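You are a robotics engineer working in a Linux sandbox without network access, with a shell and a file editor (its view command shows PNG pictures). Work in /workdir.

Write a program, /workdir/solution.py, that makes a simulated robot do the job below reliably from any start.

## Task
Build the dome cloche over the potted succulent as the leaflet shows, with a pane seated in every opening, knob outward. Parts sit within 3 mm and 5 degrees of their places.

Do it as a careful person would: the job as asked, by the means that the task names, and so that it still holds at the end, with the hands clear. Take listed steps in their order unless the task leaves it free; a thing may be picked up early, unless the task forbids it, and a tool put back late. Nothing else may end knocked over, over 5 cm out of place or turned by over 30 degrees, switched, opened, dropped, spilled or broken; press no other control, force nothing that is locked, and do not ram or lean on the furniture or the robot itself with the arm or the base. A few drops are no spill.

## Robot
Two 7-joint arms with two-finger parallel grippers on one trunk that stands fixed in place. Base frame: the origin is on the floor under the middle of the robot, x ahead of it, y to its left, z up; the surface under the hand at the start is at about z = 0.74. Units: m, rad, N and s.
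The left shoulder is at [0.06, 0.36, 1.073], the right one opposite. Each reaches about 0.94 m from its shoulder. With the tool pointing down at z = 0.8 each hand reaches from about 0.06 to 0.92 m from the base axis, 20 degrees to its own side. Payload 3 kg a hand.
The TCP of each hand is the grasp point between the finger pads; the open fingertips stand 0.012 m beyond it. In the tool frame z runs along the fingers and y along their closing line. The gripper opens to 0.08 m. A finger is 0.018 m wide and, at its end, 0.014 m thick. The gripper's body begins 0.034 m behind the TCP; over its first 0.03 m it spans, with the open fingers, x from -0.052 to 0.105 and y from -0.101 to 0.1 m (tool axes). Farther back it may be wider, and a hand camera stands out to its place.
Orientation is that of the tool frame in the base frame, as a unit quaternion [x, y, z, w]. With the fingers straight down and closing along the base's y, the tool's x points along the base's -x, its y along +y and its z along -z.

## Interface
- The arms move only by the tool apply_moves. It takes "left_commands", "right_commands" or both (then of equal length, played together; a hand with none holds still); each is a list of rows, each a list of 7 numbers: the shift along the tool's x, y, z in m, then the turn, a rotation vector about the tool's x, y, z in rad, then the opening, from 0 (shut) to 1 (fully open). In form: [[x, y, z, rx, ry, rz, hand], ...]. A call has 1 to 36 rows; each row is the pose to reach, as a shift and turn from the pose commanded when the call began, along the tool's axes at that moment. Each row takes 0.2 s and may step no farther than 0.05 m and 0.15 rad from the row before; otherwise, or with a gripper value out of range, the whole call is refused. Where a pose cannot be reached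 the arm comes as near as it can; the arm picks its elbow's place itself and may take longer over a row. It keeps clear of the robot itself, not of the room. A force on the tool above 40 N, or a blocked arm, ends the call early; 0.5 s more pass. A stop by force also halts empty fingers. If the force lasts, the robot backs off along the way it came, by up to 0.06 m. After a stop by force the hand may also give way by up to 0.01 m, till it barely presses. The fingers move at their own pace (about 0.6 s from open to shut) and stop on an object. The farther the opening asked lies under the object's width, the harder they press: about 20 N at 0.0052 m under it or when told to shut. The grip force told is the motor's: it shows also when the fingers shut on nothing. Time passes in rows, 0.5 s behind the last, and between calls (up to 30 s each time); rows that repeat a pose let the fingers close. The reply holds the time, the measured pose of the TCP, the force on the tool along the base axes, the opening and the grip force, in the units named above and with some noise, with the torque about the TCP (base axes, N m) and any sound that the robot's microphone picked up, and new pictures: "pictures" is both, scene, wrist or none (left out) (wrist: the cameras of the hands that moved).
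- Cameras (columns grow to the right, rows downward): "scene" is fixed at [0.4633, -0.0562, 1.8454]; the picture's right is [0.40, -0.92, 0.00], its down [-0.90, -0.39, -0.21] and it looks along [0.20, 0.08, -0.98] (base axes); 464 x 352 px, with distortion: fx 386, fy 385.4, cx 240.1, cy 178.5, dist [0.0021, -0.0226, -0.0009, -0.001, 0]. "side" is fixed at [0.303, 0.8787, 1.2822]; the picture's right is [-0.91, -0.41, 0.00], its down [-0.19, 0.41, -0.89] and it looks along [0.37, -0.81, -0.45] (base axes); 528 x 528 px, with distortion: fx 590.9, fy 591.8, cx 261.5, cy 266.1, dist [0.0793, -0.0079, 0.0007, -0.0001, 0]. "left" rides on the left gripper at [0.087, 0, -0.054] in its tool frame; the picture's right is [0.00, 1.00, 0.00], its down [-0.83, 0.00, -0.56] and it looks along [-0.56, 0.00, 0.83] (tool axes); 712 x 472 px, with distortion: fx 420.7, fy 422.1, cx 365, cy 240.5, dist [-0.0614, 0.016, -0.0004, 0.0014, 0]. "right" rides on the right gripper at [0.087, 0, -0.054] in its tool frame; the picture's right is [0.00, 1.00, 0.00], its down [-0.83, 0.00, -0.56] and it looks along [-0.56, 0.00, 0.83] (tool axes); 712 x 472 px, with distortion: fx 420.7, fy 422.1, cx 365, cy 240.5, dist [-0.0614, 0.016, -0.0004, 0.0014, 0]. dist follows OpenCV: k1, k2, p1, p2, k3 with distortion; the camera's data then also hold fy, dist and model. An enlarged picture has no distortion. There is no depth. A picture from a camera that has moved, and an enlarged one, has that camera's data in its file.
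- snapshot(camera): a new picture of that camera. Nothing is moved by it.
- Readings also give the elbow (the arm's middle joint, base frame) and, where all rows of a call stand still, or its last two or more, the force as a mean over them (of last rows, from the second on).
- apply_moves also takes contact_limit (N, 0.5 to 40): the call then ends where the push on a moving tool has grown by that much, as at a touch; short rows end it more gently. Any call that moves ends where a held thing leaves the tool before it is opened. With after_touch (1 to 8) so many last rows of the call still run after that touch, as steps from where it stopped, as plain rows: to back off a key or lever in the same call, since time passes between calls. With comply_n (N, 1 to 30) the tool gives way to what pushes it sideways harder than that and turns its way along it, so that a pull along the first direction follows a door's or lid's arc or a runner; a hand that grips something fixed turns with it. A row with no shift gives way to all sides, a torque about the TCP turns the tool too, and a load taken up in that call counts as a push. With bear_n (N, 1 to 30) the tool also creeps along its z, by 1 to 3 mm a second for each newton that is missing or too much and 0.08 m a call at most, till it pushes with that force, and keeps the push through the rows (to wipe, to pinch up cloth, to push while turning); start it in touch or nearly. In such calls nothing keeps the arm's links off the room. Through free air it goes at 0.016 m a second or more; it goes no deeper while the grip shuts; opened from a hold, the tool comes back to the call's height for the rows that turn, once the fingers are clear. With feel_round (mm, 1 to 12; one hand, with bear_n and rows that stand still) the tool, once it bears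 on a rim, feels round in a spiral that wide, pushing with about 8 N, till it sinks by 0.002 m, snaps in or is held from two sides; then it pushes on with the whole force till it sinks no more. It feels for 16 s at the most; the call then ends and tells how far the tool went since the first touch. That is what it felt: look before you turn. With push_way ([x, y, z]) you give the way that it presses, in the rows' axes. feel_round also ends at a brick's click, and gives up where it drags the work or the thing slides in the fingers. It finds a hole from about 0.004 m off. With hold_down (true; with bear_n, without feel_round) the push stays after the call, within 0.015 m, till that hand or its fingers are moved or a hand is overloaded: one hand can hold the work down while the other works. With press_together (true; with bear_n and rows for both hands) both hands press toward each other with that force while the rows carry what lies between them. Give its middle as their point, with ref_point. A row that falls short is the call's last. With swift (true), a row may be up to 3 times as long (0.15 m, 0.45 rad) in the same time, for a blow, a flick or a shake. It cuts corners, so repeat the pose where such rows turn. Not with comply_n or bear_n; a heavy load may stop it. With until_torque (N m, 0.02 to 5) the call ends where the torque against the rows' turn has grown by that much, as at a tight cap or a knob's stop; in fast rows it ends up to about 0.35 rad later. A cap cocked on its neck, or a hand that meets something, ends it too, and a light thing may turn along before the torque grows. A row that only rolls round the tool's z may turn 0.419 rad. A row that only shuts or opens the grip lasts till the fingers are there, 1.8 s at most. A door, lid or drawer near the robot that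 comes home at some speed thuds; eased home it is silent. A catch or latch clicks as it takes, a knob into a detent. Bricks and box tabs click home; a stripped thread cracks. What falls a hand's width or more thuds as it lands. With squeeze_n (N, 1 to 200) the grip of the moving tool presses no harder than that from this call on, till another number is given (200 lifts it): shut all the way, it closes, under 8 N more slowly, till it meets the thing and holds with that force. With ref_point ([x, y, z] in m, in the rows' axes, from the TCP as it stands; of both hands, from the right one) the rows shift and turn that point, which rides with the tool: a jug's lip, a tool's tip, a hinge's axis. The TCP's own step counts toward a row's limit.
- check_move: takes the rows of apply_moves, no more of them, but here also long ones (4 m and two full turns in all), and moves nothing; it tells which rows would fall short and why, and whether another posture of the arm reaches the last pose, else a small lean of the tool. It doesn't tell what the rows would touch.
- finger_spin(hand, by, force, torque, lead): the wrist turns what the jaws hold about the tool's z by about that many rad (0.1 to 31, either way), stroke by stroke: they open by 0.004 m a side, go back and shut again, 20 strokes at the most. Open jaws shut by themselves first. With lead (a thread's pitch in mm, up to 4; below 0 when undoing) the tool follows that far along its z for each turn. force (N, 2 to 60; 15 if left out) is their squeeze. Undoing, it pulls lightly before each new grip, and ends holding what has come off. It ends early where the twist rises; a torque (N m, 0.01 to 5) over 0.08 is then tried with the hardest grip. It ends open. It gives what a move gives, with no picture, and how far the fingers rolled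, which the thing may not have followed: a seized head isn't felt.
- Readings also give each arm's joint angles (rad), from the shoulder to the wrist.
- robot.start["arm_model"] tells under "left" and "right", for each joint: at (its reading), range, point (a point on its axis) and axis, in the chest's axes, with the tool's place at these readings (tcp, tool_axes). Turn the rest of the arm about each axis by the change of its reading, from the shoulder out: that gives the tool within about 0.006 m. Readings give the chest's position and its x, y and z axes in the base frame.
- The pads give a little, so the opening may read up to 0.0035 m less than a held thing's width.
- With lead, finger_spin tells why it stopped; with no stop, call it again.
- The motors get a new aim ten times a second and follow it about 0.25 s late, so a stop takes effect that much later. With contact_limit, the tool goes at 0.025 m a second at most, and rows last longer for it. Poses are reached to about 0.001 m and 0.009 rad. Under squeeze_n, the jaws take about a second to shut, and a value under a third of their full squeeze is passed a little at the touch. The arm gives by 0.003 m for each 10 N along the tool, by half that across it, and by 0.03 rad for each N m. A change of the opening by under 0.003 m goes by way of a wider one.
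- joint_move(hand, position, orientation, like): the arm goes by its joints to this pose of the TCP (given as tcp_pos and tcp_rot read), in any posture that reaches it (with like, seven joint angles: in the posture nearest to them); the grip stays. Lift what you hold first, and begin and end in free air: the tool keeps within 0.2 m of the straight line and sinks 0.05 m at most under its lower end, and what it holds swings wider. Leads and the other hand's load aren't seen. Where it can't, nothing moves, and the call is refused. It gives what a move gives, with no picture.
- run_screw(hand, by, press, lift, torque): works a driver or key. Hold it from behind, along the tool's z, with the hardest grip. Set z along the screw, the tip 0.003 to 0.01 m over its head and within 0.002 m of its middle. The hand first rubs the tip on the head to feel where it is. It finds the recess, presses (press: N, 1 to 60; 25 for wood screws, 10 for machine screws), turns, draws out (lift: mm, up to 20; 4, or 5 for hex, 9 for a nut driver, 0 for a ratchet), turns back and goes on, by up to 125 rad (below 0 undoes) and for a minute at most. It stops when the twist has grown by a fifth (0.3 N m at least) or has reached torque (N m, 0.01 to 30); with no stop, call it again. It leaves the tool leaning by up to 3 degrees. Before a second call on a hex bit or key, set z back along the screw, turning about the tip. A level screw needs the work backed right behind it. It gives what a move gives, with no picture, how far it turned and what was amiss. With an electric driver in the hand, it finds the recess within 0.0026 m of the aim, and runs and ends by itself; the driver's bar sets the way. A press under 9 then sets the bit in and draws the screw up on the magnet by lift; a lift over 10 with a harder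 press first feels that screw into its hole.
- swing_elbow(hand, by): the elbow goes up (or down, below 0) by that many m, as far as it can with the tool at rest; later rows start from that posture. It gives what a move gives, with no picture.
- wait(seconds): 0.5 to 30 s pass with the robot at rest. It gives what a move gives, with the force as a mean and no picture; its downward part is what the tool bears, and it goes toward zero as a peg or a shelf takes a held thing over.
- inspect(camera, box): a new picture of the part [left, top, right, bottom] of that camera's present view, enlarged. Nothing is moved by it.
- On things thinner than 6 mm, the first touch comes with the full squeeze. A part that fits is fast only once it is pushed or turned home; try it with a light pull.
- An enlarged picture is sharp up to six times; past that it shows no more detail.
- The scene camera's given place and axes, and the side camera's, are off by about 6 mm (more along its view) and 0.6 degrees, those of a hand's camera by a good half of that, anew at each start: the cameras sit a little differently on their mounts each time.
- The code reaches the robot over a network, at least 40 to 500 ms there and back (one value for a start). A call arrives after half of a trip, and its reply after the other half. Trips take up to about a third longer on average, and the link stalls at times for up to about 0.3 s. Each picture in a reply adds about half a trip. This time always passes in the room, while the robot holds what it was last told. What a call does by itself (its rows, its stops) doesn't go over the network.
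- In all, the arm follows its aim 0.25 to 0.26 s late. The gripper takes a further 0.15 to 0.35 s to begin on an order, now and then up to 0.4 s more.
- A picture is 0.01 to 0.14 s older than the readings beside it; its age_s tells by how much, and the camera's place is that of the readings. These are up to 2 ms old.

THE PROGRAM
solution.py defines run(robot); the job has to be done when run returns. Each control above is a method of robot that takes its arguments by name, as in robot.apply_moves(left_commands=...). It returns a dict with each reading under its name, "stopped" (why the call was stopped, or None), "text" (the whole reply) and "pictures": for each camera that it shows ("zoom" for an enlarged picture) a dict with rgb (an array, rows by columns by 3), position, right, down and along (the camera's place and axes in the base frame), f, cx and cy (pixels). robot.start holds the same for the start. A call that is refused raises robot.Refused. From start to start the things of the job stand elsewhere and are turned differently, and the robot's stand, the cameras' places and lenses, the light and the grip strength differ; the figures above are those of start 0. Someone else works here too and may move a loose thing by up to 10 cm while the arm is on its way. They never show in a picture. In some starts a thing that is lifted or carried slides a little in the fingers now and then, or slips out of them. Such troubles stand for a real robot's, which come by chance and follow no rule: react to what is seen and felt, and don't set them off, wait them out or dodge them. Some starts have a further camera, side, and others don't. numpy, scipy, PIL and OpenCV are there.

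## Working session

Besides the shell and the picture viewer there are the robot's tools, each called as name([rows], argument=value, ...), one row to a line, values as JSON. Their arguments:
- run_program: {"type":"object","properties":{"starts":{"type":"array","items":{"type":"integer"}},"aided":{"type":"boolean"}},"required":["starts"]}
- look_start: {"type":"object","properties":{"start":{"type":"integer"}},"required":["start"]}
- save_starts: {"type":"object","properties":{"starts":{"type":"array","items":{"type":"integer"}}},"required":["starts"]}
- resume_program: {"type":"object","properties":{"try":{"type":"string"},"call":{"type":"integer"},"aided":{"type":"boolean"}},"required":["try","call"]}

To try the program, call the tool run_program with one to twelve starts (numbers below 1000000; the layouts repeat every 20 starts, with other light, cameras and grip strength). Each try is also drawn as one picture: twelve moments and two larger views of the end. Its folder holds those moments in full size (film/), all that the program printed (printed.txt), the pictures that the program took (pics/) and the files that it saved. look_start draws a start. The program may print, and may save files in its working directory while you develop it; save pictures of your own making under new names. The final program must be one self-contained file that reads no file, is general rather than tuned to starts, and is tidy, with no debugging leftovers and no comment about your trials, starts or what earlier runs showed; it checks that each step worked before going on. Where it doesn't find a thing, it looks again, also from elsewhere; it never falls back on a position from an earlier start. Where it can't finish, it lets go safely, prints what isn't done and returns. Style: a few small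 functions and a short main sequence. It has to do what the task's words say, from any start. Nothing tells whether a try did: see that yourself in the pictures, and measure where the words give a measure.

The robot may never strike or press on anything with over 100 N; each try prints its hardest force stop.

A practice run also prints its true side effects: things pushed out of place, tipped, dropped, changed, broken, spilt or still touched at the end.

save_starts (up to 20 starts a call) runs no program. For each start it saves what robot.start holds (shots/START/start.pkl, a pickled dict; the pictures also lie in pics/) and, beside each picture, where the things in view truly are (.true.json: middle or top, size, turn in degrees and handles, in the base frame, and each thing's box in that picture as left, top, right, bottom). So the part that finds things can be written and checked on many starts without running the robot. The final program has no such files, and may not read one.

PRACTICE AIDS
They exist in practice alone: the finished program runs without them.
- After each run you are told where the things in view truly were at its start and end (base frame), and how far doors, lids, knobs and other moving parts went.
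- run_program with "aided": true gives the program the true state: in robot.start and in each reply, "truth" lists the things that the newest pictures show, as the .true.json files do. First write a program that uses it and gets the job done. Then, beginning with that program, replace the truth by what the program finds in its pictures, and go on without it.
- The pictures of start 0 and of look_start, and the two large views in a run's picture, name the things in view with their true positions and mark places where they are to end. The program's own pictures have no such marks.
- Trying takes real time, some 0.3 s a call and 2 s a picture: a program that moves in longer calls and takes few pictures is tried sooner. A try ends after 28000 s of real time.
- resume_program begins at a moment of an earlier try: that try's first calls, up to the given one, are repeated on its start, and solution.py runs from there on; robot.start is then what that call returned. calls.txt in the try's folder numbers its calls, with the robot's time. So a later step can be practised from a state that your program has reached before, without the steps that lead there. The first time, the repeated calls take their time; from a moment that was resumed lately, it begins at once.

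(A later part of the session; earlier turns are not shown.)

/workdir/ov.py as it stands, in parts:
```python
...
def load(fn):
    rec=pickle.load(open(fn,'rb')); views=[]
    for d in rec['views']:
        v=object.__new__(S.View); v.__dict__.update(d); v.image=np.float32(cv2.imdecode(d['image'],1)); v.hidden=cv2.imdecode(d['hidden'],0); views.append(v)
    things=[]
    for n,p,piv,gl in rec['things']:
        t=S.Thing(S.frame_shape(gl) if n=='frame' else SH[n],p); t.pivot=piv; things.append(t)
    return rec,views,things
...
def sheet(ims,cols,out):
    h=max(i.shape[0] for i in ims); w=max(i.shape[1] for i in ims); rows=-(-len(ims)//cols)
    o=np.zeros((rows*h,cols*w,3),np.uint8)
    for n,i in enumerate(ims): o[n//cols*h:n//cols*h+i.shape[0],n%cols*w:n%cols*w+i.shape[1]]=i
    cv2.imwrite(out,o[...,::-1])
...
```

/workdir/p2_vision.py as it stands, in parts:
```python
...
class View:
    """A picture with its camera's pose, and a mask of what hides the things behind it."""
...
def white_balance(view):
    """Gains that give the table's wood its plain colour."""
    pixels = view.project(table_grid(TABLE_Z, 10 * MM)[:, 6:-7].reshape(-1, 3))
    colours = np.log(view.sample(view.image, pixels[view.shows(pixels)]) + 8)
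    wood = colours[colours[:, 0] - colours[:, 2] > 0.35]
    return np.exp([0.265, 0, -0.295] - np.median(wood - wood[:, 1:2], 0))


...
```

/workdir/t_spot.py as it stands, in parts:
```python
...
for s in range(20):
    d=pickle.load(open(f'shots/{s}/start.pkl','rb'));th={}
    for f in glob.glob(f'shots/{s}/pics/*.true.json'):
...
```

run_program(starts=[100,101,102,103,104,106,108,110,111,114,118,119], aided=true)

```text
start 100: the program ran to its end; ended at 648 s after 297 calls; force stops 0; side effects: none; picture: runs/018_start100/film.png
truly, at the start (base frame, m): cloche deck middle [0.763, 0.124, 0.751], turned -101.0 degrees; dome frame middle [0.74, 0.389, 0.792], turned -91.0 degrees; potted succulent middle [0.886, -0.115, 0.776], turned 85.0 degrees; five-sided pane middle [0.721, -0.193, 0.757], turned 85.0 degrees; six-sided pane middle [0.65, -0.095, 0.757], turned 122.0 degrees; six-sided pane middle [0.635, -0.272, 0.757], turned 109.0 degrees; six-sided pane middle [0.8, -0.197, 0.757], turned 118.0 degrees; six-sided pane middle [0.871, -0.292, 0.757], turned 115.0 degrees; six-sided pane middle [0.714, -0.279, 0.757], turned 122.0 degrees; five-sided pane middle [0.642, -0.186, 0.757], turned 79.0 degrees; five-sided pane middle [0.729, -0.104, 0.757], turned 88.0 degrees; five-sided pane middle [0.807, -0.111, 0.757], turned 85.0 degrees; five-sided pane middle [0.793, -0.288, 0.757], turned 92.0 degrees; five-sided pane middle [0.878, -0.206, 0.757], turned 79.0 degrees; dome pane board middle [0.761, -0.193, 0.744], turned -95.0 degrees
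truly, at the end (base frame, m): cloche deck middle [0.765, 0.124, 0.751], turned -100.0 degrees; dome frame middle [0.766, 0.128, 0.806], turned -101.0 degrees; potted succulent middle [0.765, 0.124, 0.782], turned 89.0 degrees; five-sided pane middle [0.865, 0.139, 0.8], turned -75.0 degrees; six-sided pane middle [0.824, 0.092, 0.837], turned -94.0 degrees; six-sided pane middle [0.753, 0.059, 0.837], turned -166.0 degrees; six-sided pane middle [0.738, 0.185, 0.837], turned 50.0 degrees; six-sided pane middle [0.699, 0.117, 0.837], turned 122.0 degrees; six-sided pane middle [0.815, 0.17, 0.837], turned -22.0 degrees; five-sided pane middle [0.782, 0.223, 0.8], turned -3.0 degrees; five-sided pane middle [0.677, 0.171, 0.8], turned 69.0 degrees; five-sided pane middle [0.694, 0.054, 0.8], turned 141.0 degrees; five-sided pane middle [0.811, 0.035, 0.8], turned -147.0 degrees; five-sided pane middle [0.767, 0.123, 0.862], turned 115.0 degrees; dome pane board middle [0.761, -0.193, 0.744], turned -95.0 degrees
The cloche is built.

start 101: the program ran to its end; ended at 657 s after 296 calls; force stops 0; side effects: none; picture: runs/018_start101/film.png
truly, at the start (base frame, m): cloche deck middle [0.794, 0.11, 0.751], turned -88.0 degrees; dome frame middle [0.716, 0.401, 0.792], turned -89.0 degrees; potted succulent middle [0.871, -0.101, 0.776], turned 89.0 degrees; five-sided pane middle [0.711, -0.19, 0.757], turned 89.0 degrees; six-sided pane middle [0.634, -0.097, 0.757], turned 126.0 degrees; six-sided pane middle [0.631, -0.275, 0.757], turned 113.0 degrees; six-sided pane middle [0.791, -0.188, 0.757], turned 122.0 degrees; six-sided pane middle [0.868, -0.279, 0.757], turned 119.0 degrees; six-sided pane middle [0.71, -0.276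, 0.757], turned 126.0 degrees; five-sided pane middle [0.632, -0.189, 0.757], turned 83.0 degrees; five-sided pane middle [0.713, -0.101, 0.757], turned 92.0 degrees; five-sided pane middle [0.792, -0.102, 0.757], turned 89.0 degrees; five-sided pane middle [0.79, -0.28, 0.757], turned 96.0 degrees; five-sided pane middle [0.869, -0.192, 0.757], turned 83.0 degrees; dome pane board middle [0.751, -0.188, 0.744], turned -91.0 degrees
truly, at the end (base frame, m): cloche deck middle [0.765, 0.124, 0.751], turned -93.0 degrees; dome frame middle [0.766, 0.128, 0.806], turned -94.0 degrees; potted succulent middle [0.765, 0.124, 0.782], turned 89.0 degrees; five-sided pane middle [0.77, 0.224, 0.8], turned 5.0 degrees; six-sided pane middle [0.828, 0.1, 0.837], turned -87.0 degrees; six-sided pane middle [0.761, 0.057, 0.837], turned -159.0 degrees; six-sided pane middle [0.729, 0.18, 0.837], turned 57.0 degrees; six-sided pane middle [0.701, 0.108, 0.837], turned 129.0 degrees; six-sided pane middle [0.808, 0.175, 0.837], turned -15.0 degrees; five-sided pane middle [0.862, 0.151, 0.8], turned -67.0 degrees; five-sided pane middle [0.672, 0.159, 0.8], turned 77.0 degrees; five-sided pane middle [0.703, 0.045, 0.8], turned 149.0 degrees; five-sided pane middle [0.821, 0.041, 0.8], turned -139.0 degrees; five-sided pane middle [0.767, 0.122, 0.862], turned 122.0 degrees; dome pane board middle [0.751, -0.188, 0.744], turned -91.0 degrees
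The cloche is built.

start 102: the program ran to its end; ended at 735 s after 297 calls; force stops 0; side effects: none; picture: runs/018_start102/film.png
truly, at the start (base frame, m): cloche deck middle [0.794, 0.099, 0.751], turned -91.0 degrees; dome frame middle [0.769, 0.382, 0.792], turned -83.0 degrees; potted succulent middle [0.874, -0.101, 0.776], turned 90.0 degrees; five-sided pane middle [0.716, -0.191, 0.757], turned 90.0 degrees; six-sided pane middle [0.637, -0.099, 0.757], turned 127.0 degrees; six-sided pane middle [0.636, -0.277, 0.757], turned 114.0 degrees; six-sided pane middle [0.795, -0.189, 0.757], turned 123.0 degrees; six-sided pane middle [0.873, -0.279, 0.757], turned 120.0 degrees; six-sided pane middle [0.715, -0.278, 0.757], turned 127.0 degrees; five-sided pane middle [0.637, -0.191, 0.757], turned 84.0 degrees; five-sided pane middle [0.717, -0.102, 0.757], turned 93.0 degrees; five-sided pane middle [0.795, -0.103, 0.757], turned 90.0 degrees; five-sided pane middle [0.795, -0.281, 0.757], turned 97.0 degrees; five-sided pane middle [0.874, -0.192, 0.757], turned 84.0 degrees; dome pane board middle [0.755, -0.189, 0.744], turned -90.0 degrees
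truly, at the end (base frame, m): cloche deck middle [0.769, 0.12, 0.751], turned -93.0 degrees; dome frame middle [0.769, 0.124, 0.806], turned -94.0 degrees; potted succulent middle [0.769, 0.12, 0.782], turned 89.0 degrees; five-sided pane middle [0.773, 0.22, 0.8], turned 4.0 degrees; six-sided pane middle [0.831, 0.095, 0.837], turned -87.0 degrees; six-sided pane middle [0.764, 0.053, 0.837], turned -159.0 degrees; six-sided pane middle [0.733, 0.176, 0.837], turned 57.0 degrees; six-sided pane middle [0.704, 0.103, 0.837], turned 129.0 degrees; six-sided pane middle [0.812, 0.171, 0.837], turned -15.0 degrees; five-sided pane middle [0.675, 0.154, 0.8], turned 76.0 degrees; five-sided pane middle [0.866, 0.147, 0.8], turned -68.0 degrees; five-sided pane middle [0.707, 0.041, 0.8], turned 148.0 degrees; five-sided pane middle [0.824, 0.036, 0.8], turned -140.0 degrees; five-sided pane middle [0.771, 0.117, 0.862], turned 122.0 degrees; dome pane board middle [0.755, -0.189, 0.744], turned -90.0 degrees
Trouble: the fingers missed the five-sided pane
The cloche is built.

start 103: the program ran to its end; ended at 659 s after 292 calls; force stops 0; side effects: none; picture: runs/018_start103/film.png
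truly, at the start (base frame, m): cloche deck middle [0.796, 0.109, 0.751], turned -96.0 degrees; dome frame middle [0.747, 0.402, 0.792], turned -90.0 degrees; potted succulent middle [0.874, -0.106, 0.776], turned 90.0 degrees; five-sided pane middle [0.716, -0.197, 0.757], turned 90.0 degrees; six-sided pane middle [0.637, -0.106, 0.757], turned 127.0 degrees; six-sided pane middle [0.637, -0.284, 0.757], turned 114.0 degrees; six-sided pane middle [0.795, -0.195, 0.757], turned 123.0 degrees; six-sided pane middle [0.874, -0.284, 0.757], turned 120.0 degrees; six-sided pane middle [0.716, -0.284, 0.757], turned 127.0 degrees; five-sided pane middle [0.636, -0.197, 0.757], turned 84.0 degrees; five-sided pane middle [0.716, -0.108, 0.757], turned 93.0 degrees; five-sided pane middle [0.795, -0.108, 0.757], turned 90.0 degrees; five-sided pane middle [0.795, -0.286, 0.757], turned 97.0 degrees; five-sided pane middle [0.873, -0.197, 0.757], turned 84.0 degrees; dome pane board middle [0.755, -0.195, 0.744], turned -90.0 degrees
truly, at the end (base frame, m): cloche deck middle [0.764, 0.121, 0.751], turned -101.0 degrees; dome frame middle [0.765, 0.125, 0.806], turned -102.0 degrees; potted succulent middle [0.764, 0.121, 0.782], turned 81.0 degrees; five-sided pane middle [0.863, 0.133, 0.8], turned -76.0 degrees; six-sided pane middle [0.822, 0.088, 0.837], turned -95.0 degrees; six-sided pane middle [0.75, 0.056, 0.837], turned -167.0 degrees; six-sided pane middle [0.737, 0.182, 0.837], turned 49.0 degrees; six-sided pane middle [0.698, 0.114, 0.837], turned 121.0 degrees; six-sided pane middle [0.813, 0.166, 0.837], turned -23.0 degrees; five-sided pane middle [0.676, 0.169, 0.8], turned 68.0 degrees; five-sided pane middle [0.782, 0.219, 0.8], turned -4.0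 degrees; five-sided pane middle [0.691, 0.052, 0.8], turned 140.0 degrees; five-sided pane middle [0.806, 0.031, 0.8], turned -148.0 degrees; five-sided pane middle [0.766, 0.119, 0.862], turned 114.0 degrees; dome pane board middle [0.755, -0.195, 0.744], turned -90.0 degrees
Trouble: the fingers missed the five-sided pane
The cloche is built.

start 104: the program ran to its end; ended at 684 s after 286 calls; force stops 0; side effects: none; picture: runs/018_start104/film.png
truly, at the start (base frame, m): cloche deck middle [0.803, 0.111, 0.751], turned -96.0 degrees; dome frame middle [0.749, 0.384, 0.792], turned -97.0 degrees; potted succulent middle [0.881, -0.107, 0.776], turned 90.0 degrees; five-sided pane middle [0.723, -0.198, 0.757], turned 90.0 degrees; six-sided pane middle [0.644, -0.105, 0.757], turned 127.0 degrees; six-sided pane middle [0.643, -0.283, 0.757], turned 114.0 degrees; six-sided pane middle [0.802, -0.195, 0.757], turned 123.0 degrees; six-sided pane middle [0.88, -0.285, 0.757], turned 120.0 degrees; six-sided pane middle [0.722, -0.284, 0.757], turned 127.0 degrees; five-sided pane middle [0.644, -0.197, 0.757], turned 84.0 degrees; five-sided pane middle [0.723, -0.109, 0.757], turned 93.0 degrees; five-sided pane middle [0.802, -0.109, 0.757], turned 90.0 degrees; five-sided pane middle [0.802, -0.287, 0.757], turned 97.0 degrees; five-sided pane middle [0.881, -0.199, 0.757], turned 84.0 degrees; dome pane board middle [0.762, -0.195, 0.744], turned -90.0 degrees
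truly, at the end (base frame, m): cloche deck middle [0.769, 0.124, 0.751], turned -96.0 degrees; dome frame middle [0.769, 0.128, 0.806], turned -97.0 degrees; potted succulent middle [0.769, 0.124, 0.782], turned 86.0 degrees; five-sided pane middle [0.866, 0.145, 0.8], turned -71.0 degrees; six-sided pane middle [0.829, 0.096, 0.837], turned -91.0 degrees; six-sided pane middle [0.76, 0.058, 0.837], turned -163.0 degrees; six-sided pane middle [0.737, 0.183, 0.837], turned 53.0 degrees; six-sided pane middle [0.703, 0.112, 0.837], turned 125.0 degrees; six-sided pane middle [0.814, 0.173, 0.837], turned -19.0 degrees; five-sided pane middle [0.677, 0.164, 0.8], turned 73.0 degrees; five-sided pane middle [0.778, 0.224, 0.8], turned 1.0 degrees; five-sided pane middle [0.702, 0.049, 0.8], turned 145.0 degrees; five-sided pane middle [0.819, 0.038, 0.8], turned -143.0 degrees; five-sided pane middle [0.77, 0.122, 0.862], turned 119.0 degrees; dome pane board middle [0.762, -0.195, 0.744], turned -90.0 degrees
The cloche is built.

start 106: the program ran to its end; ended at 654 s after 249 calls; force stops 0; side effects: none; picture: runs/018_start106/film.png
truly, at the start (base frame, m): cloche deck middle [0.806, 0.095, 0.751], turned -92.0 degrees; dome frame middle [0.766, 0.399, 0.792], turned -83.0 degrees; potted succulent middle [0.878, -0.096, 0.776], turned 91.0 degrees; five-sided pane middle [0.722, -0.191, 0.757], turned 91.0 degrees; six-sided pane middle [0.641, -0.102, 0.757], turned 128.0 degrees; six-sided pane middle [0.645, -0.28, 0.757], turned 115.0 degrees; six-sided pane middle [0.801, -0.187, 0.757], turned 124.0 degrees; six-sided pane middle [0.882, -0.274, 0.757], turned 121.0 degrees; six-sided pane middle [0.724, -0.278,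 0.757], turned 128.0 degrees; five-sided pane middle [0.643, -0.193, 0.757], turned 85.0 degrees; five-sided pane middle [0.721, -0.102, 0.757], turned 94.0 degrees; five-sided pane middle [0.799, -0.101, 0.757], turned 91.0 degrees; five-sided pane middle [0.804, -0.279, 0.757], turned 98.0 degrees; five-sided pane middle [0.88, -0.188, 0.757], turned 85.0 degrees; dome pane board middle [0.762, -0.188, 0.744], turned -89.0 degrees; cloche leaflet middle [1.063, 0.094, 0.873], turned -91.0 degrees
truly, at the end (base frame, m): cloche deck middle [0.803, 0.1, 0.751], turned -76.0 degrees; dome frame middle [0.802, 0.103, 0.806], turned -75.0 degrees; potted succulent middle [0.803, 0.1, 0.782], turned 108.0 degrees; five-sided pane middle [0.722, -0.19, 0.757], turned 91.0 degrees; six-sided pane middle [0.641, -0.102, 0.757], turned 128.0 degrees; six-sided pane middle [0.645, -0.28, 0.757], turned 115.0 degrees; six-sided pane middle [0.801, -0.187, 0.757], turned 124.0 degrees; six-sided pane middle [0.882, -0.274, 0.757], turned 121.0 degrees; six-sided pane middle [0.724, -0.278, 0.757], turned 128.0 degrees; five-sided pane middle [0.644, -0.199, 0.757], turned 106.0 degrees; five-sided pane middle [0.721, -0.102, 0.757], turned 94.0 degrees; five-sided pane middle [0.799, -0.101, 0.757], turned 91.0 degrees; five-sided pane middle [0.804, -0.279, 0.757], turned 98.0 degrees; five-sided pane middle [0.88, -0.188, 0.757], turned 85.0 degrees; dome pane board middle [0.762, -0.188, 0.744], turned -89.0 degrees
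Trouble: the frame slipped out of the fingers
Trouble: the five-sided pane is not seen in the fingers
Trouble: the five-sided pane is not seen in the fingers
Trouble: the five-sided pane is not seen in the fingers
Trouble: the five-sided pane is not seen in the fingers
Trouble: the five-sided pane is not seen in the fingers
Trouble: the five-sided pane is not seen in the fingers
Trouble: the five-sided pane is not seen in the fingers
Trouble: the five-sided pane is not seen in the fingers
Not done: glaze; 11 openings have no pane.

start 108: the program ran to its end; ended at 816 s after 311 calls; force stops 0; side effects: none; picture: runs/018_start108/film.png
truly, at the start (base frame, m): cloche deck middle [0.778, 0.097, 0.751], turned -95.0 degrees; dome frame middle [0.762, 0.386, 0.792], turned -71.0 degrees; potted succulent middle [0.874, -0.106, 0.776], turned 90.0 degrees; five-sided pane middle [0.716, -0.198, 0.757], turned 90.0 degrees; six-sided pane middle [0.637, -0.106, 0.757], turned 127.0 degrees; six-sided pane middle [0.637, -0.284, 0.757], turned 114.0 degrees; six-sided pane middle [0.795, -0.195, 0.757], turned 123.0 degrees; six-sided pane middle [0.874, -0.284, 0.757], turned 120.0 degrees; six-sided pane middle [0.716, -0.284, 0.757], turned 127.0 degrees; five-sided pane middle [0.636, -0.198, 0.757], turned 84.0 degrees; five-sided pane middle [0.716, -0.109, 0.757], turned 93.0 degrees; five-sided pane middle [0.795, -0.109, 0.757], turned 90.0 degrees; five-sided pane middle [0.795, -0.287, 0.757], turned 97.0 degrees; five-sided pane middle [0.873, -0.198, 0.757], turned 84.0 degrees; dome pane board middle [0.755, -0.195, 0.744], turned -90.0 degrees
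truly, at the end (base frame, m): cloche deck middle [0.764, 0.127, 0.751], turned -91.0 degrees; dome frame middle [0.764, 0.13, 0.806], turned -92.0 degrees; potted succulent middle [0.764, 0.127, 0.782], turned 92.0 degrees; five-sided pane middle [0.86, 0.157, 0.8], turned -66.0 degrees; six-sided pane middle [0.827, 0.104, 0.837], turned -85.0 degrees; six-sided pane middle [0.761, 0.06, 0.837], turned -157.0 degrees; six-sided pane middle [0.727, 0.182, 0.837], turned 59.0 degrees; six-sided pane middle [0.7, 0.109, 0.837], turned 131.0 degrees; six-sided pane middle [0.805, 0.179, 0.837], turned -13.0 degrees; five-sided pane middle [0.669, 0.158, 0.8], turned 78.0 degrees; five-sided pane middle [0.765, 0.227, 0.8], turned 6.0 degrees; five-sided pane middle [0.705, 0.046, 0.8], turned 150.0 degrees; five-sided pane middle [0.822, 0.045, 0.8], turned -138.0 degrees; five-sided pane middle [0.766, 0.124, 0.862], turned 124.0 degrees; dome pane board middle [0.755, -0.195, 0.744], turned -90.0 degrees
Trouble: the frame slipped out of the fingers
Trouble: the fingers missed the six-sided pane
The cloche is built.

start 110: the program ran to its end; ended at 684 s after 285 calls; force stops 0; side effects: none; picture: runs/018_start110/film.png
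truly, at the start (base frame, m): cloche deck middle [0.769, 0.108, 0.751], turned -102.0 degrees; dome frame middle [0.771, 0.387, 0.792], turned -96.0 degrees; potted succulent middle [0.874, -0.106, 0.776], turned 90.0 degrees; five-sided pane middle [0.716, -0.198, 0.757], turned 90.0 degrees; six-sided pane middle [0.637, -0.106, 0.757], turned 127.0 degrees; six-sided pane middle [0.637, -0.284, 0.757], turned 114.0 degrees; six-sided pane middle [0.795, -0.195, 0.757], turned 123.0 degrees; six-sided pane middle [0.874, -0.284, 0.757], turned 120.0 degrees; six-sided pane middle [0.716, -0.284, 0.757], turned 127.0 degrees; five-sided pane middle [0.636, -0.198, 0.757], turned 84.0 degrees; five-sided pane middle [0.716, -0.109, 0.757], turned 93.0 degrees; five-sided pane middle [0.795, -0.109, 0.757], turned 90.0 degrees; five-sided pane middle [0.795, -0.287, 0.757], turned 97.0 degrees; five-sided pane middle [0.873, -0.198, 0.757], turned 84.0 degrees; dome pane board middle [0.755, -0.195, 0.744], turned -90.0 degrees
truly, at the end (base frame, m): cloche deck middle [0.764, 0.124, 0.751], turned -102.0 degrees; dome frame middle [0.765, 0.128, 0.806], turned -103.0 degrees; potted succulent middle [0.764, 0.124, 0.782], turned 95.0 degrees; five-sided pane middle [0.864, 0.135, 0.8], turned -77.0 degrees; six-sided pane middle [0.738, 0.186, 0.837], turned 47.0 degrees; six-sided pane middle [0.749, 0.06, 0.837], turned -169.0 degrees; six-sided pane middle [0.815, 0.168, 0.837], turned -25.0 degrees; six-sided pane middle [0.697, 0.119, 0.837], turned 119.0 degrees; six-sided pane middle [0.821, 0.09, 0.837], turned -97.0 degrees; five-sided pane middle [0.677, 0.174, 0.8], turned 67.0 degrees; five-sided pane middle [0.784, 0.222, 0.8], turned -5.0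 degrees; five-sided pane middle [0.69, 0.057, 0.8], turned 139.0 degrees; five-sided pane middle [0.805, 0.033, 0.8], turned -149.0 degrees; five-sided pane middle [0.765, 0.121, 0.862], turned 113.0 degrees; dome pane board middle [0.755, -0.195, 0.744], turned -90.0 degrees
The cloche is built.

start 111: the program ran to its end; ended at 592 s after 275 calls; force stops 0; side effects: none; picture: runs/018_start111/film.png
truly, at the start (base frame, m): cloche deck middle [0.753, 0.116, 0.751], turned -76.0 degrees; dome frame middle [0.731, 0.391, 0.792], turned -87.0 degrees; potted succulent middle [0.874, -0.106, 0.776], turned 90.0 degrees; five-sided pane middle [0.716, -0.197, 0.757], turned 90.0 degrees; six-sided pane middle [0.637, -0.106, 0.757], turned 127.0 degrees; six-sided pane middle [0.637, -0.284, 0.757], turned 114.0 degrees; six-sided pane middle [0.795, -0.195, 0.757], turned 123.0 degrees; six-sided pane middle [0.874, -0.284, 0.757], turned 120.0 degrees; six-sided pane middle [0.716, -0.284, 0.757], turned 127.0 degrees; five-sided pane middle [0.636, -0.197, 0.757], turned 84.0 degrees; five-sided pane middle [0.716, -0.108, 0.757], turned 93.0 degrees; five-sided pane middle [0.795, -0.108, 0.757], turned 90.0 degrees; five-sided pane middle [0.795, -0.286, 0.757], turned 97.0 degrees; five-sided pane middle [0.873, -0.197, 0.757], turned 84.0 degrees; dome pane board middle [0.755, -0.195, 0.744], turned -90.0 degrees
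truly, at the end (base frame, m): cloche deck middle [0.765, 0.126, 0.751], turned -90.0 degrees; dome frame middle [0.765, 0.129, 0.806], turned -91.0 degrees; potted succulent middle [0.765, 0.125, 0.782], turned 77.0 degrees; five-sided pane middle [0.86, 0.158, 0.8], turned -65.0 degrees; six-sided pane middle [0.828, 0.104, 0.837], turned -84.0 degrees; six-sided pane middle [0.764, 0.059, 0.837], turned -156.0 degrees; six-sided pane middle [0.726, 0.18, 0.837], turned 60.0 degrees; six-sided pane middle [0.701, 0.107, 0.837], turned 132.0 degrees; six-sided pane middle [0.805, 0.179, 0.837], turned -12.0 degrees; five-sided pane middle [0.67, 0.156, 0.8], turned 79.0 degrees; five-sided pane middle [0.764, 0.226, 0.8], turned 7.0 degrees; five-sided pane middle [0.707, 0.044, 0.8], turned 151.0 degrees; five-sided pane middle [0.825, 0.045, 0.8], turned -137.0 degrees; five-sided pane middle [0.767, 0.124, 0.862], turned 125.0 degrees; dome pane board middle [0.755, -0.195, 0.744], turned -90.0 degrees
The cloche is built.

start 114: the program ran to its end; ended at 733 s after 304 calls; force stops 0; side effects: none; picture: runs/018_start114/film.png
truly, at the start (base frame, m): cloche deck middle [0.769, 0.105, 0.751], turned -93.0 degrees; dome frame middle [0.769, 0.393, 0.792], turned -83.0 degrees; potted succulent middle [0.88, -0.106, 0.776], turned 86.0 degrees; five-sided pane middle [0.716, -0.187, 0.757], turned 86.0 degrees; six-sided pane middle [0.643, -0.09, 0.757], turned 123.0 degrees; six-sided pane middle [0.631, -0.268, 0.757], turned 110.0 degrees; six-sided pane middle [0.795, -0.19, 0.757], turned 119.0 degrees; six-sided pane middle [0.867, -0.284, 0.757], turned 116.0 degrees; six-sided pane middle [0.71, -0.273, 0.757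], turned 123.0 degrees; five-sided pane middle [0.637, -0.181, 0.757], turned 80.0 degrees; five-sided pane middle [0.722, -0.098, 0.757], turned 89.0 degrees; five-sided pane middle [0.801, -0.104, 0.757], turned 86.0 degrees; five-sided pane middle [0.789, -0.281, 0.757], turned 93.0 degrees; five-sided pane middle [0.873, -0.198, 0.757], turned 80.0 degrees; dome pane board middle [0.755, -0.187, 0.744], turned -94.0 degrees
truly, at the end (base frame, m): cloche deck middle [0.766, 0.123, 0.751], turned -95.0 degrees; dome frame middle [0.766, 0.125, 0.806], turned -95.0 degrees; potted succulent middle [0.767, 0.122, 0.782], turned 83.0 degrees; five-sided pane middle [0.863, 0.146, 0.8], turned -69.0 degrees; six-sided pane middle [0.827, 0.095, 0.837], turned -89.0 degrees; six-sided pane middle [0.76, 0.055, 0.837], turned -161.0 degrees; six-sided pane middle [0.732, 0.179, 0.837], turned 55.0 degrees; six-sided pane middle [0.701, 0.106, 0.837], turned 127.0 degrees; six-sided pane middle [0.81, 0.172, 0.837], turned -17.0 degrees; five-sided pane middle [0.673, 0.158, 0.8], turned 75.0 degrees; five-sided pane middle [0.772, 0.221, 0.8], turned 3.0 degrees; five-sided pane middle [0.702, 0.044, 0.8], turned 147.0 degrees; five-sided pane middle [0.82, 0.037, 0.8], turned -141.0 degrees; five-sided pane middle [0.767, 0.119, 0.862], turned 121.0 degrees; dome pane board middle [0.755, -0.187, 0.744], turned -94.0 degrees
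Trouble: the fingers missed the six-sided pane
The cloche is built.

start 118: the program ran to its end; ended at 325 s after 119 calls; force stops 0; side effects: none; picture: runs/018_start118/film.png
truly, at the start (base frame, m): cloche deck middle [0.786, 0.113, 0.751], turned -92.0 degrees; dome frame middle [0.722, 0.378, 0.792], turned -84.0 degrees; potted succulent middle [0.87, -0.083, 0.776], turned 93.0 degrees; five-sided pane middle [0.716, -0.182, 0.757], turned 93.0 degrees; six-sided pane middle [0.633, -0.094, 0.757], turned 130.0 degrees; six-sided pane middle [0.642, -0.272, 0.757], turned 117.0 degrees; six-sided pane middle [0.795, -0.175, 0.757], turned 126.0 degrees; six-sided pane middle [0.878, -0.26, 0.757], turned 123.0 degrees; six-sided pane middle [0.721, -0.268, 0.757], turned 130.0 degrees; five-sided pane middle [0.637, -0.186, 0.757], turned 87.0 degrees; five-sided pane middle [0.712, -0.093, 0.757], turned 96.0 degrees; five-sided pane middle [0.791, -0.089, 0.757], turned 93.0 degrees; five-sided pane middle [0.8, -0.267, 0.757], turned 100.0 degrees; five-sided pane middle [0.874, -0.174, 0.757], turned 87.0 degrees; dome pane board middle [0.756, -0.177, 0.744], turned -87.0 degrees
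truly, at the end (base frame, m): cloche deck middle [0.782, 0.115, 0.751], turned -75.0 degrees; dome frame middle [0.781, 0.118, 0.806], turned -73.0 degrees; potted succulent middle [0.782, 0.115, 0.782], turned 111.0 degrees; five-sided pane middle [0.716, -0.182, 0.757], turned 93.0 degrees; six-sided pane middle [0.633, -0.094, 0.757], turned 130.0 degrees; six-sided pane middle [0.642, -0.272, 0.757], turned 117.0 degrees; six-sided pane middle [0.795, -0.175, 0.757], turned 126.0 degrees; six-sided pane middle [0.878, -0.26, 0.757], turned 123.0 degrees; six-sided pane middle [0.721, -0.268, 0.757], turned 130.0 degrees; five-sided pane middle [0.637, -0.186, 0.757], turned 87.0 degrees; five-sided pane middle [0.712, -0.093, 0.757], turned 96.0 degrees; five-sided pane middle [0.791, -0.089, 0.757], turned 93.0 degrees; five-sided pane middle [0.8, -0.267, 0.757], turned 100.0 degrees; five-sided pane middle [0.874, -0.174, 0.757], turned 87.0 degrees; dome pane board middle [0.756, -0.177, 0.744], turned -87.0 degrees
Trouble: the five-sided pane is not where it was
Trouble: the five-sided pane is not where it was
Trouble: the five-sided pane is not where it was
Trouble: the five-sided pane is not where it was
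Trouble: the five-sided pane is not where it was
Trouble: the five-sided pane is not where it was
Trouble: the five-sided pane is not where it was
Trouble: the five-sided pane is not where it was
Not done: glaze; 11 openings have no pane.

start 119: the program ran to its end; ended at 646 s after 308 calls; force stops 0; side effects: none; picture: runs/018_start119/film.png
truly, at the start (base frame, m): cloche deck middle [0.754, 0.12, 0.751], turned -102.0 degrees; dome frame middle [0.745, 0.399, 0.792], turned -87.0 degrees; potted succulent middle [0.874, -0.106, 0.776], turned 90.0 degrees; five-sided pane middle [0.716, -0.197, 0.757], turned 90.0 degrees; six-sided pane middle [0.637, -0.106, 0.757], turned 127.0 degrees; six-sided pane middle [0.637, -0.284, 0.757], turned 114.0 degrees; six-sided pane middle [0.795, -0.195, 0.757], turned 123.0 degrees; six-sided pane middle [0.874, -0.284, 0.757], turned 120.0 degrees; six-sided pane middle [0.716, -0.284, 0.757], turned 127.0 degrees; five-sided pane middle [0.636, -0.197, 0.757], turned 84.0 degrees; five-sided pane middle [0.716, -0.108, 0.757], turned 93.0 degrees; five-sided pane middle [0.795, -0.108, 0.757], turned 90.0 degrees; five-sided pane middle [0.795, -0.286, 0.757], turned 97.0 degrees; five-sided pane middle [0.873, -0.197, 0.757], turned 84.0 degrees; dome pane board middle [0.755, -0.195, 0.744], turned -90.0 degrees
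truly, at the end (base frame, m): cloche deck middle [0.767, 0.125, 0.751], turned -101.0 degrees; dome frame middle [0.768, 0.129, 0.806], turned -101.0 degrees; potted succulent middle [0.767, 0.125, 0.782], turned 96.0 degrees; five-sided pane middle [0.866, 0.139, 0.8], turned -75.0 degrees; six-sided pane middle [0.825, 0.092, 0.837], turned -95.0 degrees; six-sided pane middle [0.753, 0.06, 0.837], turned -167.0 degrees; six-sided pane middle [0.739, 0.186, 0.837], turned 49.0 degrees; six-sided pane middle [0.701, 0.118, 0.837], turned 121.0 degrees; six-sided pane middle [0.816, 0.17, 0.837], turned -23.0 degrees; five-sided pane middle [0.679, 0.172, 0.8], turned 69.0 degrees; five-sided pane middle [0.785, 0.224, 0.8], turned -3.0 degrees; five-sided pane middle [0.695, 0.056, 0.8], turned 141.0 degrees; five-sided pane middle [0.81, 0.035, 0.8], turned -147.0 degrees; five-sided pane middle [0.768, 0.123, 0.862], turned 115.0 degrees; dome pane board middle [0.755, -0.195, 0.744], turned -90.0 degrees
The cloche is built.
```

```bash
cd /workdir; grep -n "five" runs/018_start106/log.txt | head -20 | cut -c1-200; grep -n "five" runs/018_start118/log.txt | head -14 | cut -c1-200; cat ov.py
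```

```text
10:  LOC 7 five NO s0.26 [ 632. -114.  748.] y-23.8 t0.0 moved [0. 0. 0.] [ 0.  0. -0.] (standing<find)
11:  LOC 8 five NO s0.17 [790.7 -92.  748. ] y-14.7 t0.0 moved [0. 0. 0.] [0. 0. 0.] (standing<find)
91:  LOC 33 five NO s0.26 [ 637.  -112.5  748. ] y-24.5 t0.0 moved [0. 0. 0.] [ 0.  0. -0.] (standing<gather)
93:  LOC 35 five ok s1.00 [ 721.6 -188.7  748.2] y163.1 t0.2 moved [ 0.6  0.3 -0.1] [ 0.1 -0.2 -0. ] (pick<glaze)
101:  LOC 36 five NO s0.00 [688.7 105.5 806.8] y177.2 t63.6 moved [0. 0. 0.] [-0.  0.  0.] (measure<insert)
102:Trouble: the five-sided pane is not seen in the fingers
116:  LOC 39 five NO s0.00 [711.9 103.7 796.1] y177.1 t63.4 moved [ 0. -0.  0.] [ 0.  0. -0.] (pane_in<glaze)
118:  LOC 44 five NO s0.21 [ 637.4 -113.7  748. ] y-11.1 t0.0 moved [-0. -0.  0.] [ 0.  0. -0.] (standing<gather)
121:  MADE 46 five None truth ([0.643, -0.193, 0.757], 0)
124:  MADE 47 five None truth ([0.721, -0.102, 0.757], 0)
127:  MADE 48 five s1.00 [ 643.1 -190.3  748.5] y-130.8 t0.4 truth ([0.643, -0.193, 0.757], 0)
129:  LOC 49 five ok s1.00 [ 642.7 -190.4  748.3] y157.1 t0.3 moved [ 0.4  0.2 -0.3] [-0.3 -0.4 -0.1] (pick<glaze)
137:  LOC 50 five NO s0.00 [689.9 104.6 807. ] y177.2 t63.3 moved [ 0.  0. -0.] [ 0.  0. -0.] (measure<insert)
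138:Trouble: the five-sided pane is not seen in the fingers
152:  LOC 53 five NO s0.00 [712.3 103.5 796.1] y177.1 t63.4 moved [ 0.  0. -0.] [ 0.  0. -0.] (pane_in<glaze)
154:  LOC 58 five NO s0.18 [ 637.9 -113.1  748. ] y-10.6 t0.0 moved [ 0. -0.  0.] [0. 0. 0.] (standing<gather)
157:  MADE 60 five None truth ([0.643, -0.194, 0.757], 0)
160:  MADE 61 five None truth ([0.721, -0.102, 0.757], 0)
163:  LOC 63 five ok s1.00 [ 642.7 -190.9  748.2] y157.2 t0.3 moved [-0.1 -0.7  0.6] [ 0.1 -0.3  0.1] (pick<glaze)
171:  LOC 64 five NO s0.00 [690.7 106.  807.4] y176.8 t63.6 moved [ 0. -0. -0.] [-0. -0. -0.] (measure<insert)
65:  LOC 26 five NO s0.00 [ 716.7 -178.6  748.1] y164.9 t0.0 moved [ 0. -0.  0.] [-0.  0. -0.] (pick<glaze)
66:Trouble: the five-sided pane is not where it was
75:  LOC 29 five NO s0.00 [691.1 116.8 796.1] y178.8 t63.4 moved [ 0.  0. -0.] [ 0.  0. -0.] (pane_in<glaze)
79:  MADE 35 five s1.00 [ 637.2 -182.6  748.5] y-129.3 t0.7 truth ([0.637, -0.186, 0.757], 0)
81:  LOC 36 five NO s0.00 [ 637.2 -182.6  748.5] y158.7 t0.7 moved [0. 0. 0.] [ 0.  0. -0.] (pick<glaze)
82:Trouble: the five-sided pane is not where it was
91:  LOC 39 five NO s0.00 [691.  116.8 796.1] y178.8 t63.4 moved [0. 0. 0.] [ 0. -0.  0.] (pane_in<glaze)
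95:  MADE 45 five s1.00 [ 637.3 -182.7  748.6] y-57.2 t0.8 truth ([0.637, -0.186, 0.757], 0)
97:  LOC 46 five NO s0.00 [ 637.3 -182.7  748.6] y158.8 t0.8 moved [0. 0. 0.] [-0. -0. -0.] (pick<glaze)
98:Trouble: the five-sided pane is not where it was
107:  LOC 49 five NO s0.00 [691.7 116.9 796.1] y178.7 t63.4 moved [ 0. -0. -0.] [ 0. -0. -0.] (pane_in<glaze)
111:  MADE 55 five s1.00 [ 637.3 -182.5  748.6] y-129.3 t0.8 truth ([0.637, -0.186, 0.757], 0)
113:  LOC 56 five NO s0.00 [ 637.3 -182.5  748.6] y158.7 t0.8 moved [0. 0. 0.] [ 0. -0. -0.] (pick<glaze)
114:Trouble: the five-sided pane is not where it was
"""ov.py out.png cols scale run/fitNNN.pkl ... : overlay before (red) / after (green)"""
import sys, pickle, numpy as np, cv2
import solution as S
SH={s.name:s for s in (S.FRAME,S.DECK,S.POT,*S.PANE.values())}
def load(fn):
    rec=pickle.load(open(fn,'rb')); views=[]
    for d in rec['views']:
        v=object.__new__(S.View); v.__dict__.update(d); v.image=np.float32(cv2.imdecode(d['image'],1)); v.hidden=cv2.imdecode(d['hidden'],0); views.append(v)
    things=[]
    for n,p,piv,gl in rec['things']:
        t=S.Thing(S.frame_shape(gl) if n=='frame' else SH[n],p); t.pivot=piv; things.append(t)
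    return rec,views,things
def draw(im,v,t,col,k=1):
    pts,_=S.edge_pieces(v,t)
    for p in v.project(pts) if len(pts) else []:
        cv2.line(im,tuple(np.int32(((p[0]+.5)*k-.5)*16)),tuple(np.int32(((p[-1]+.5)*k-.5)*16)),col,1,cv2.LINE_AA,4)
def base(v,k=1):
    im=np.uint8(np.clip(v.image,0,255)).copy(); 
    im=cv2.resize(im,None,fx=k,fy=k,interpolation=cv2.INTER_CUBIC if k>1 else cv2.INTER_AREA)
    c,_=cv2.findContours(cv2.resize(v.hidden,None,fx=k,fy=k),cv2.RETR_LIST,cv2.CHAIN_APPROX_SIMPLE); cv2.drawContours(im,c,-1,(255,255,0),1)
    return im
def sheet(ims,cols,out):
    h=max(i.shape[0] for i in ims); w=max(i.shape[1] for i in ims); rows=-(-len(ims)//cols)
    o=np.zeros((rows*h,cols*w,3),np.uint8)
    for n,i in enumerate(ims): o[n//cols*h:n//cols*h+i.shape[0],n%cols*w:n%cols*w+i.shape[1]]=i
    cv2.imwrite(out,o[...,::-1])
def files(args):
    import glob
    for a in args:
        r,ns=a.split(':'); d=glob.glob('runs/%03d_start%s'%(int(r.split('.')[0]),(r.split('.')+['*'])[1]))[0]
        for n in ns.split(','): yield d+'/fit%03d.pkl'%int(n)
if __name__=='__main__':
    out,cols,k=sys.argv[1],int(sys.argv[2]),float(sys.argv[3]); ims=[]
    for fn in files(sys.argv[4:]):
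        rec,views,things=load(fn); v=views[-1]; im=base(v,k)
        for t,a in zip(things,rec['after']):
            if t.shape.edges is None: draw(im,v,t,(255,0,0),k)
            t.pose=a; draw(im,v,t,(0,255,0),k)
        cv2.putText(im,fn[5:8]+'.'+fn.split('/')[1][9:]+':'+fn[-7:-4]+' %.2f'%rec['score'][0],(5,18),0,.6,(255,255,255),2); ims.append(im)
    sheet(ims,cols,out)
```

```bash
cd /workdir && python3 ov.py v/a.png 2 0.9 18.106:33,35,36,46 18.118:26,35
```

```text
(no output)
```

View /workdir/v/a.png

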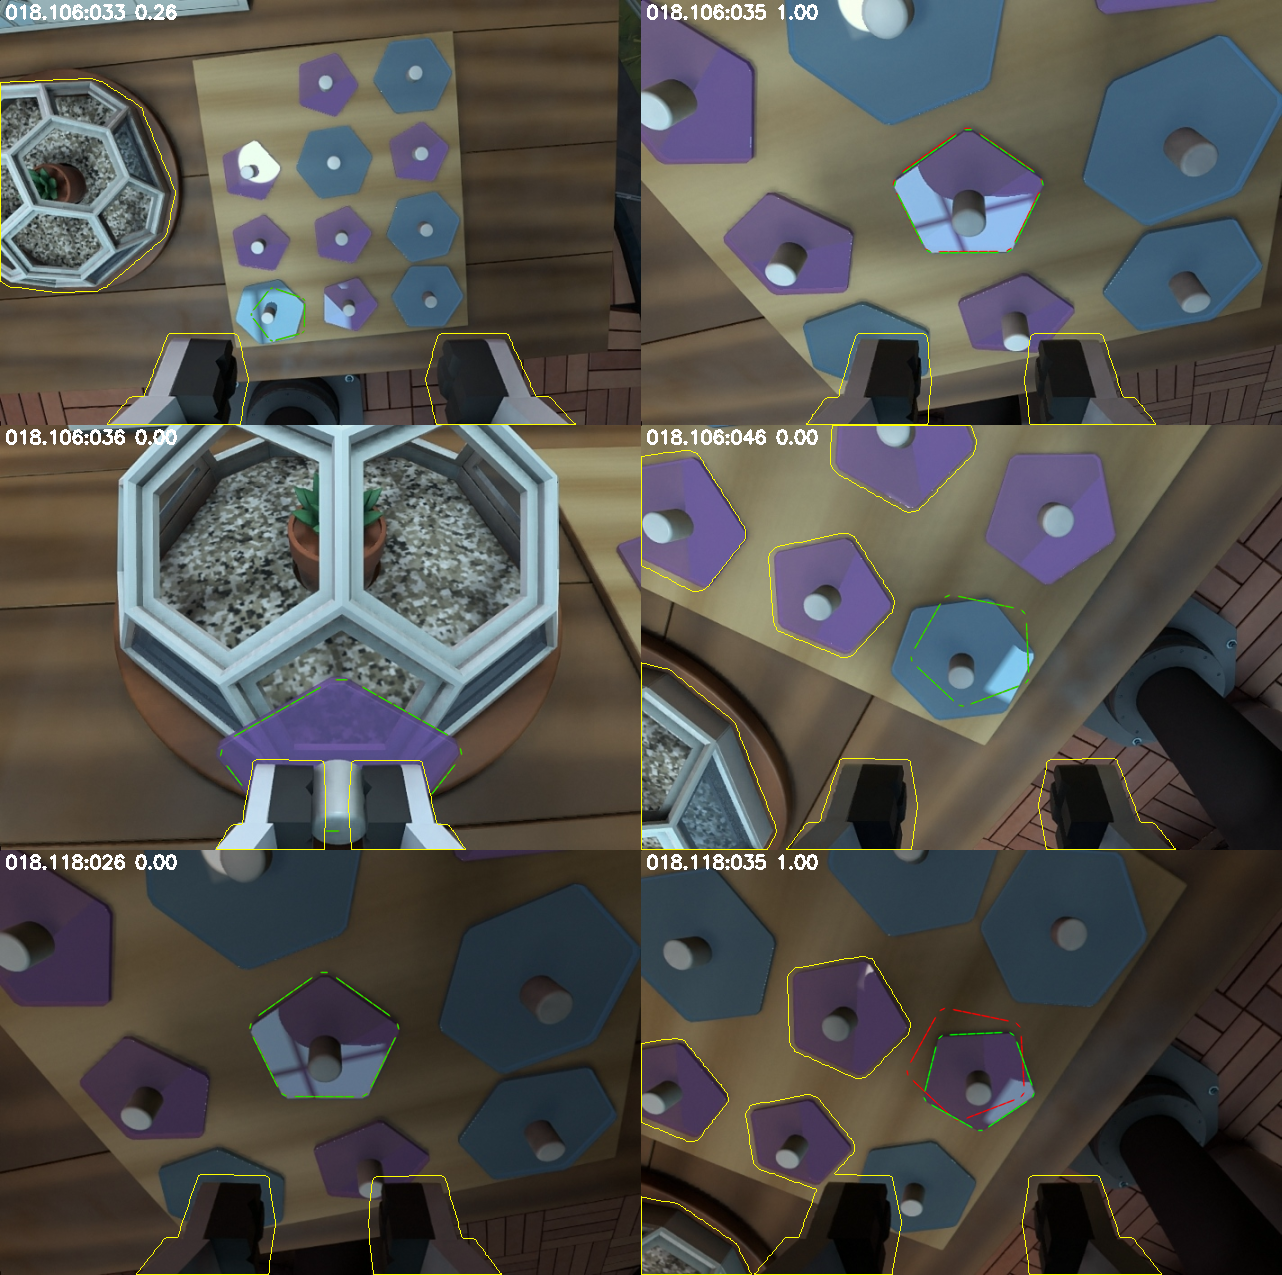

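save_starts(starts=[200,201,202,203,204,205,206,207,208,209,210,211,212,213,214,215,216,217,218,219])

```text
shots/200: start.pkl, pics/000_scene.true.json, pics/000_right.true.json, pics/000_left.true.json, pics/000_side.true.json
shots/201: start.pkl, pics/000_scene.true.json, pics/000_right.true.json, pics/000_left.true.json, pics/000_side.true.json
shots/202: start.pkl, pics/000_scene.true.json, pics/000_right.true.json, pics/000_left.true.json, pics/000_side.true.json
shots/203: start.pkl, pics/000_scene.true.json, pics/000_right.true.json, pics/000_left.true.json, pics/000_side.true.json
shots/204: start.pkl, pics/000_scene.true.json, pics/000_right.true.json, pics/000_left.true.json, pics/000_side.true.json
shots/205: start.pkl, pics/000_scene.true.json, pics/000_right.true.json, pics/000_left.true.json, pics/000_side.true.json
shots/206: start.pkl, pics/000_scene.true.json, pics/000_right.true.json, pics/000_left.true.json, pics/000_side.true.json
shots/207: start.pkl, pics/000_scene.true.json, pics/000_right.true.json, pics/000_left.true.json, pics/000_side.true.json
shots/208: start.pkl, pics/000_scene.true.json, pics/000_right.true.json, pics/000_left.true.json, pics/000_side.true.json
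shots/209: start.pkl, pics/000_scene.true.json, pics/000_right.true.json, pics/000_left.true.json, pics/000_side.true.json
shots/210: start.pkl, pics/000_scene.true.json, pics/000_right.true.json, pics/000_left.true.json, pics/000_side.true.json
shots/211: start.pkl, pics/000_scene.true.json, pics/000_right.true.json, pics/000_left.true.json, pics/000_side.true.json
shots/212: start.pkl, pics/000_scene.true.json, pics/000_right.true.json, pics/000_left.true.json, pics/000_side.true.json
shots/213: start.pkl, pics/000_scene.true.json, pics/000_right.true.json, pics/000_left.true.json, pics/000_side.true.json
shots/214: start.pkl, pics/000_scene.true.json, pics/000_right.true.json, pics/000_left.true.json, pics/000_side.true.json
shots/215: start.pkl, pics/000_scene.true.json, pics/000_right.true.json, pics/000_left.true.json, pics/000_side.true.json
shots/216: start.pkl, pics/000_scene.true.json, pics/000_right.true.json, pics/000_left.true.json, pics/000_side.true.json
shots/217: start.pkl, pics/000_scene.true.json, pics/000_right.true.json, pics/000_left.true.json, pics/000_side.true.json
shots/218: start.pkl, pics/000_scene.true.json, pics/000_right.true.json, pics/000_left.true.json, pics/000_side.true.json
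shots/219: start.pkl, pics/000_scene.true.json, pics/000_right.true.json, pics/000_left.true.json, pics/000_side.true.json
```

save_starts(starts=[220,221,222,223,224,225,226,227,228,229,230,231,232,233,234,235,236,237,238,239])

```text
shots/220: start.pkl, pics/000_scene.true.json, pics/000_right.true.json, pics/000_left.true.json, pics/000_side.true.json
shots/221: start.pkl, pics/000_scene.true.json, pics/000_right.true.json, pics/000_left.true.json, pics/000_side.true.json
shots/222: start.pkl, pics/000_scene.true.json, pics/000_right.true.json, pics/000_left.true.json, pics/000_side.true.json
shots/223: start.pkl, pics/000_scene.true.json, pics/000_right.true.json, pics/000_left.true.json, pics/000_side.true.json
shots/224: start.pkl, pics/000_scene.true.json, pics/000_right.true.json, pics/000_left.true.json, pics/000_side.true.json
shots/225: start.pkl, pics/000_scene.true.json, pics/000_right.true.json, pics/000_left.true.json, pics/000_side.true.json
shots/226: start.pkl, pics/000_scene.true.json, pics/000_right.true.json, pics/000_left.true.json, pics/000_side.true.json
shots/227: start.pkl, pics/000_scene.true.json, pics/000_right.true.json, pics/000_left.true.json, pics/000_side.true.json
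shots/228: start.pkl, pics/000_scene.true.json, pics/000_right.true.json, pics/000_left.true.json, pics/000_side.true.json
shots/229: start.pkl, pics/000_scene.true.json, pics/000_right.true.json, pics/000_left.true.json, pics/000_side.true.json
shots/230: start.pkl, pics/000_scene.true.json, pics/000_right.true.json, pics/000_left.true.json, pics/000_side.true.json
shots/231: start.pkl, pics/000_scene.true.json, pics/000_right.true.json, pics/000_left.true.json, pics/000_side.true.json
shots/232: start.pkl, pics/000_scene.true.json, pics/000_right.true.json, pics/000_left.true.json, pics/000_side.true.json
shots/233: start.pkl, pics/000_scene.true.json, pics/000_right.true.json, pics/000_left.true.json, pics/000_side.true.json
shots/234: start.pkl, pics/000_scene.true.json, pics/000_right.true.json, pics/000_left.true.json, pics/000_side.true.json
shots/235: start.pkl, pics/000_scene.true.json, pics/000_right.true.json, pics/000_left.true.json, pics/000_side.true.json
shots/236: start.pkl, pics/000_scene.true.json, pics/000_right.true.json, pics/000_left.true.json, pics/000_side.true.json
shots/237: start.pkl, pics/000_scene.true.json, pics/000_right.true.json, pics/000_left.true.json, pics/000_side.true.json
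shots/238: start.pkl, pics/000_scene.true.json, pics/000_right.true.json, pics/000_left.true.json, pics/000_side.true.json
shots/239: start.pkl, pics/000_scene.true.json, pics/000_right.true.json, pics/000_left.true.json, pics/000_side.true.json
```

```bash
cd /workdir && du -sh runs shots; df -h . | tail -1; ls runs/018_start106 | head -5; ls runs/018_start106/pics | head; ls shots/200 shots/200/*; cat reloc.py
```

```text
4.0G	runs
284M	shots
/dev/vda        252G  5.7G   76G   7% /
calls.txt
film
film.png
fit001.pkl
fit002.pkl
000_left.json
000_left.png
000_right.json
000_right.png
000_scene.json
000_scene.png
000_side.json
000_side.png
001_left.json
001_left.png
shots/200/start.pkl

shots/200:
pics
start.pkl

shots/200/pics:
000_left.json
000_left.png
000_left.true.json
000_right.json
000_right.png
000_right.true.json
000_scene.json
000_scene.png
000_scene.true.json
000_side.json
000_side.png
000_side.true.json
"""reloc.py run:n,n | run:all:name  re-run locate on saved views"""
import sys, glob, time; from ov import *
np.set_printoptions(precision=1, suppress=True, linewidth=200)
def all_files(args):
    for a in args:
        p=a.split(':')
        if p[1]=='all':
            for fn in sorted(glob.glob('runs/%s_start%s/fit*.pkl'%('*' if p[0]=='*' else '%03d'%int(p[0].split('.')[0]),(p[0].split('.')+['*'])[1]))):
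                rec=pickle.load(open(fn,'rb'))
                if 'who' in rec and p[2] in rec['things'][0][0] and (len(p)<4 or p[3] in rec['who']): yield fn
        else: yield from files([a])
if __name__=='__main__':
  for fn in all_files(sys.argv[1:]):
    rec,(v,),(t,)=load(fn); b=t.pose; t0=time.time(); ok=S._locate(v,t,rec['freedom'],rec['turns']); d=S.between(b@t.pivot,t.pose@t.pivot); o=S.between(b@t.pivot,rec['after'][0]@t.pivot)
    print(fn[5:8]+'.'+fn.split('/')[1][9:],fn[-7:-4],t.shape.name[:4],rec['who'][:14].ljust(14),'s%.2f'%t.score,S._p(t.pose),d[:3,3]*1e3,S.turn_of(d)/S.DEG,'| was s%.2f'%rec['score'][0],o[:3,3]*1e3,'%.2fs'%(time.time()-t0))
```

```bash
cd /workdir && cat > t_light.py <<'E'
import pickle,glob,numpy as np,cv2
from ov import *
ims=[]
for s in range(200,240):
    st=pickle.load(open(f'shots/{s}/start.pkl','rb')); p=st['pictures']['right']
    v=S.View(p); 
    try: g=S.white_balance(v)
    except Exception as e: g=np.ones(3)
    im=cv2.resize(np.uint8(p['rgb']),None,fx=.28,fy=.28,interpolation=cv2.INTER_AREA); cv2.putText(im,str(s),(3,12),0,.4,(255,255,255),1); ims.append(im)
sheet(ims,8,'v/a.png')
E
python3 t_light.py
```

```text
(no output)
```

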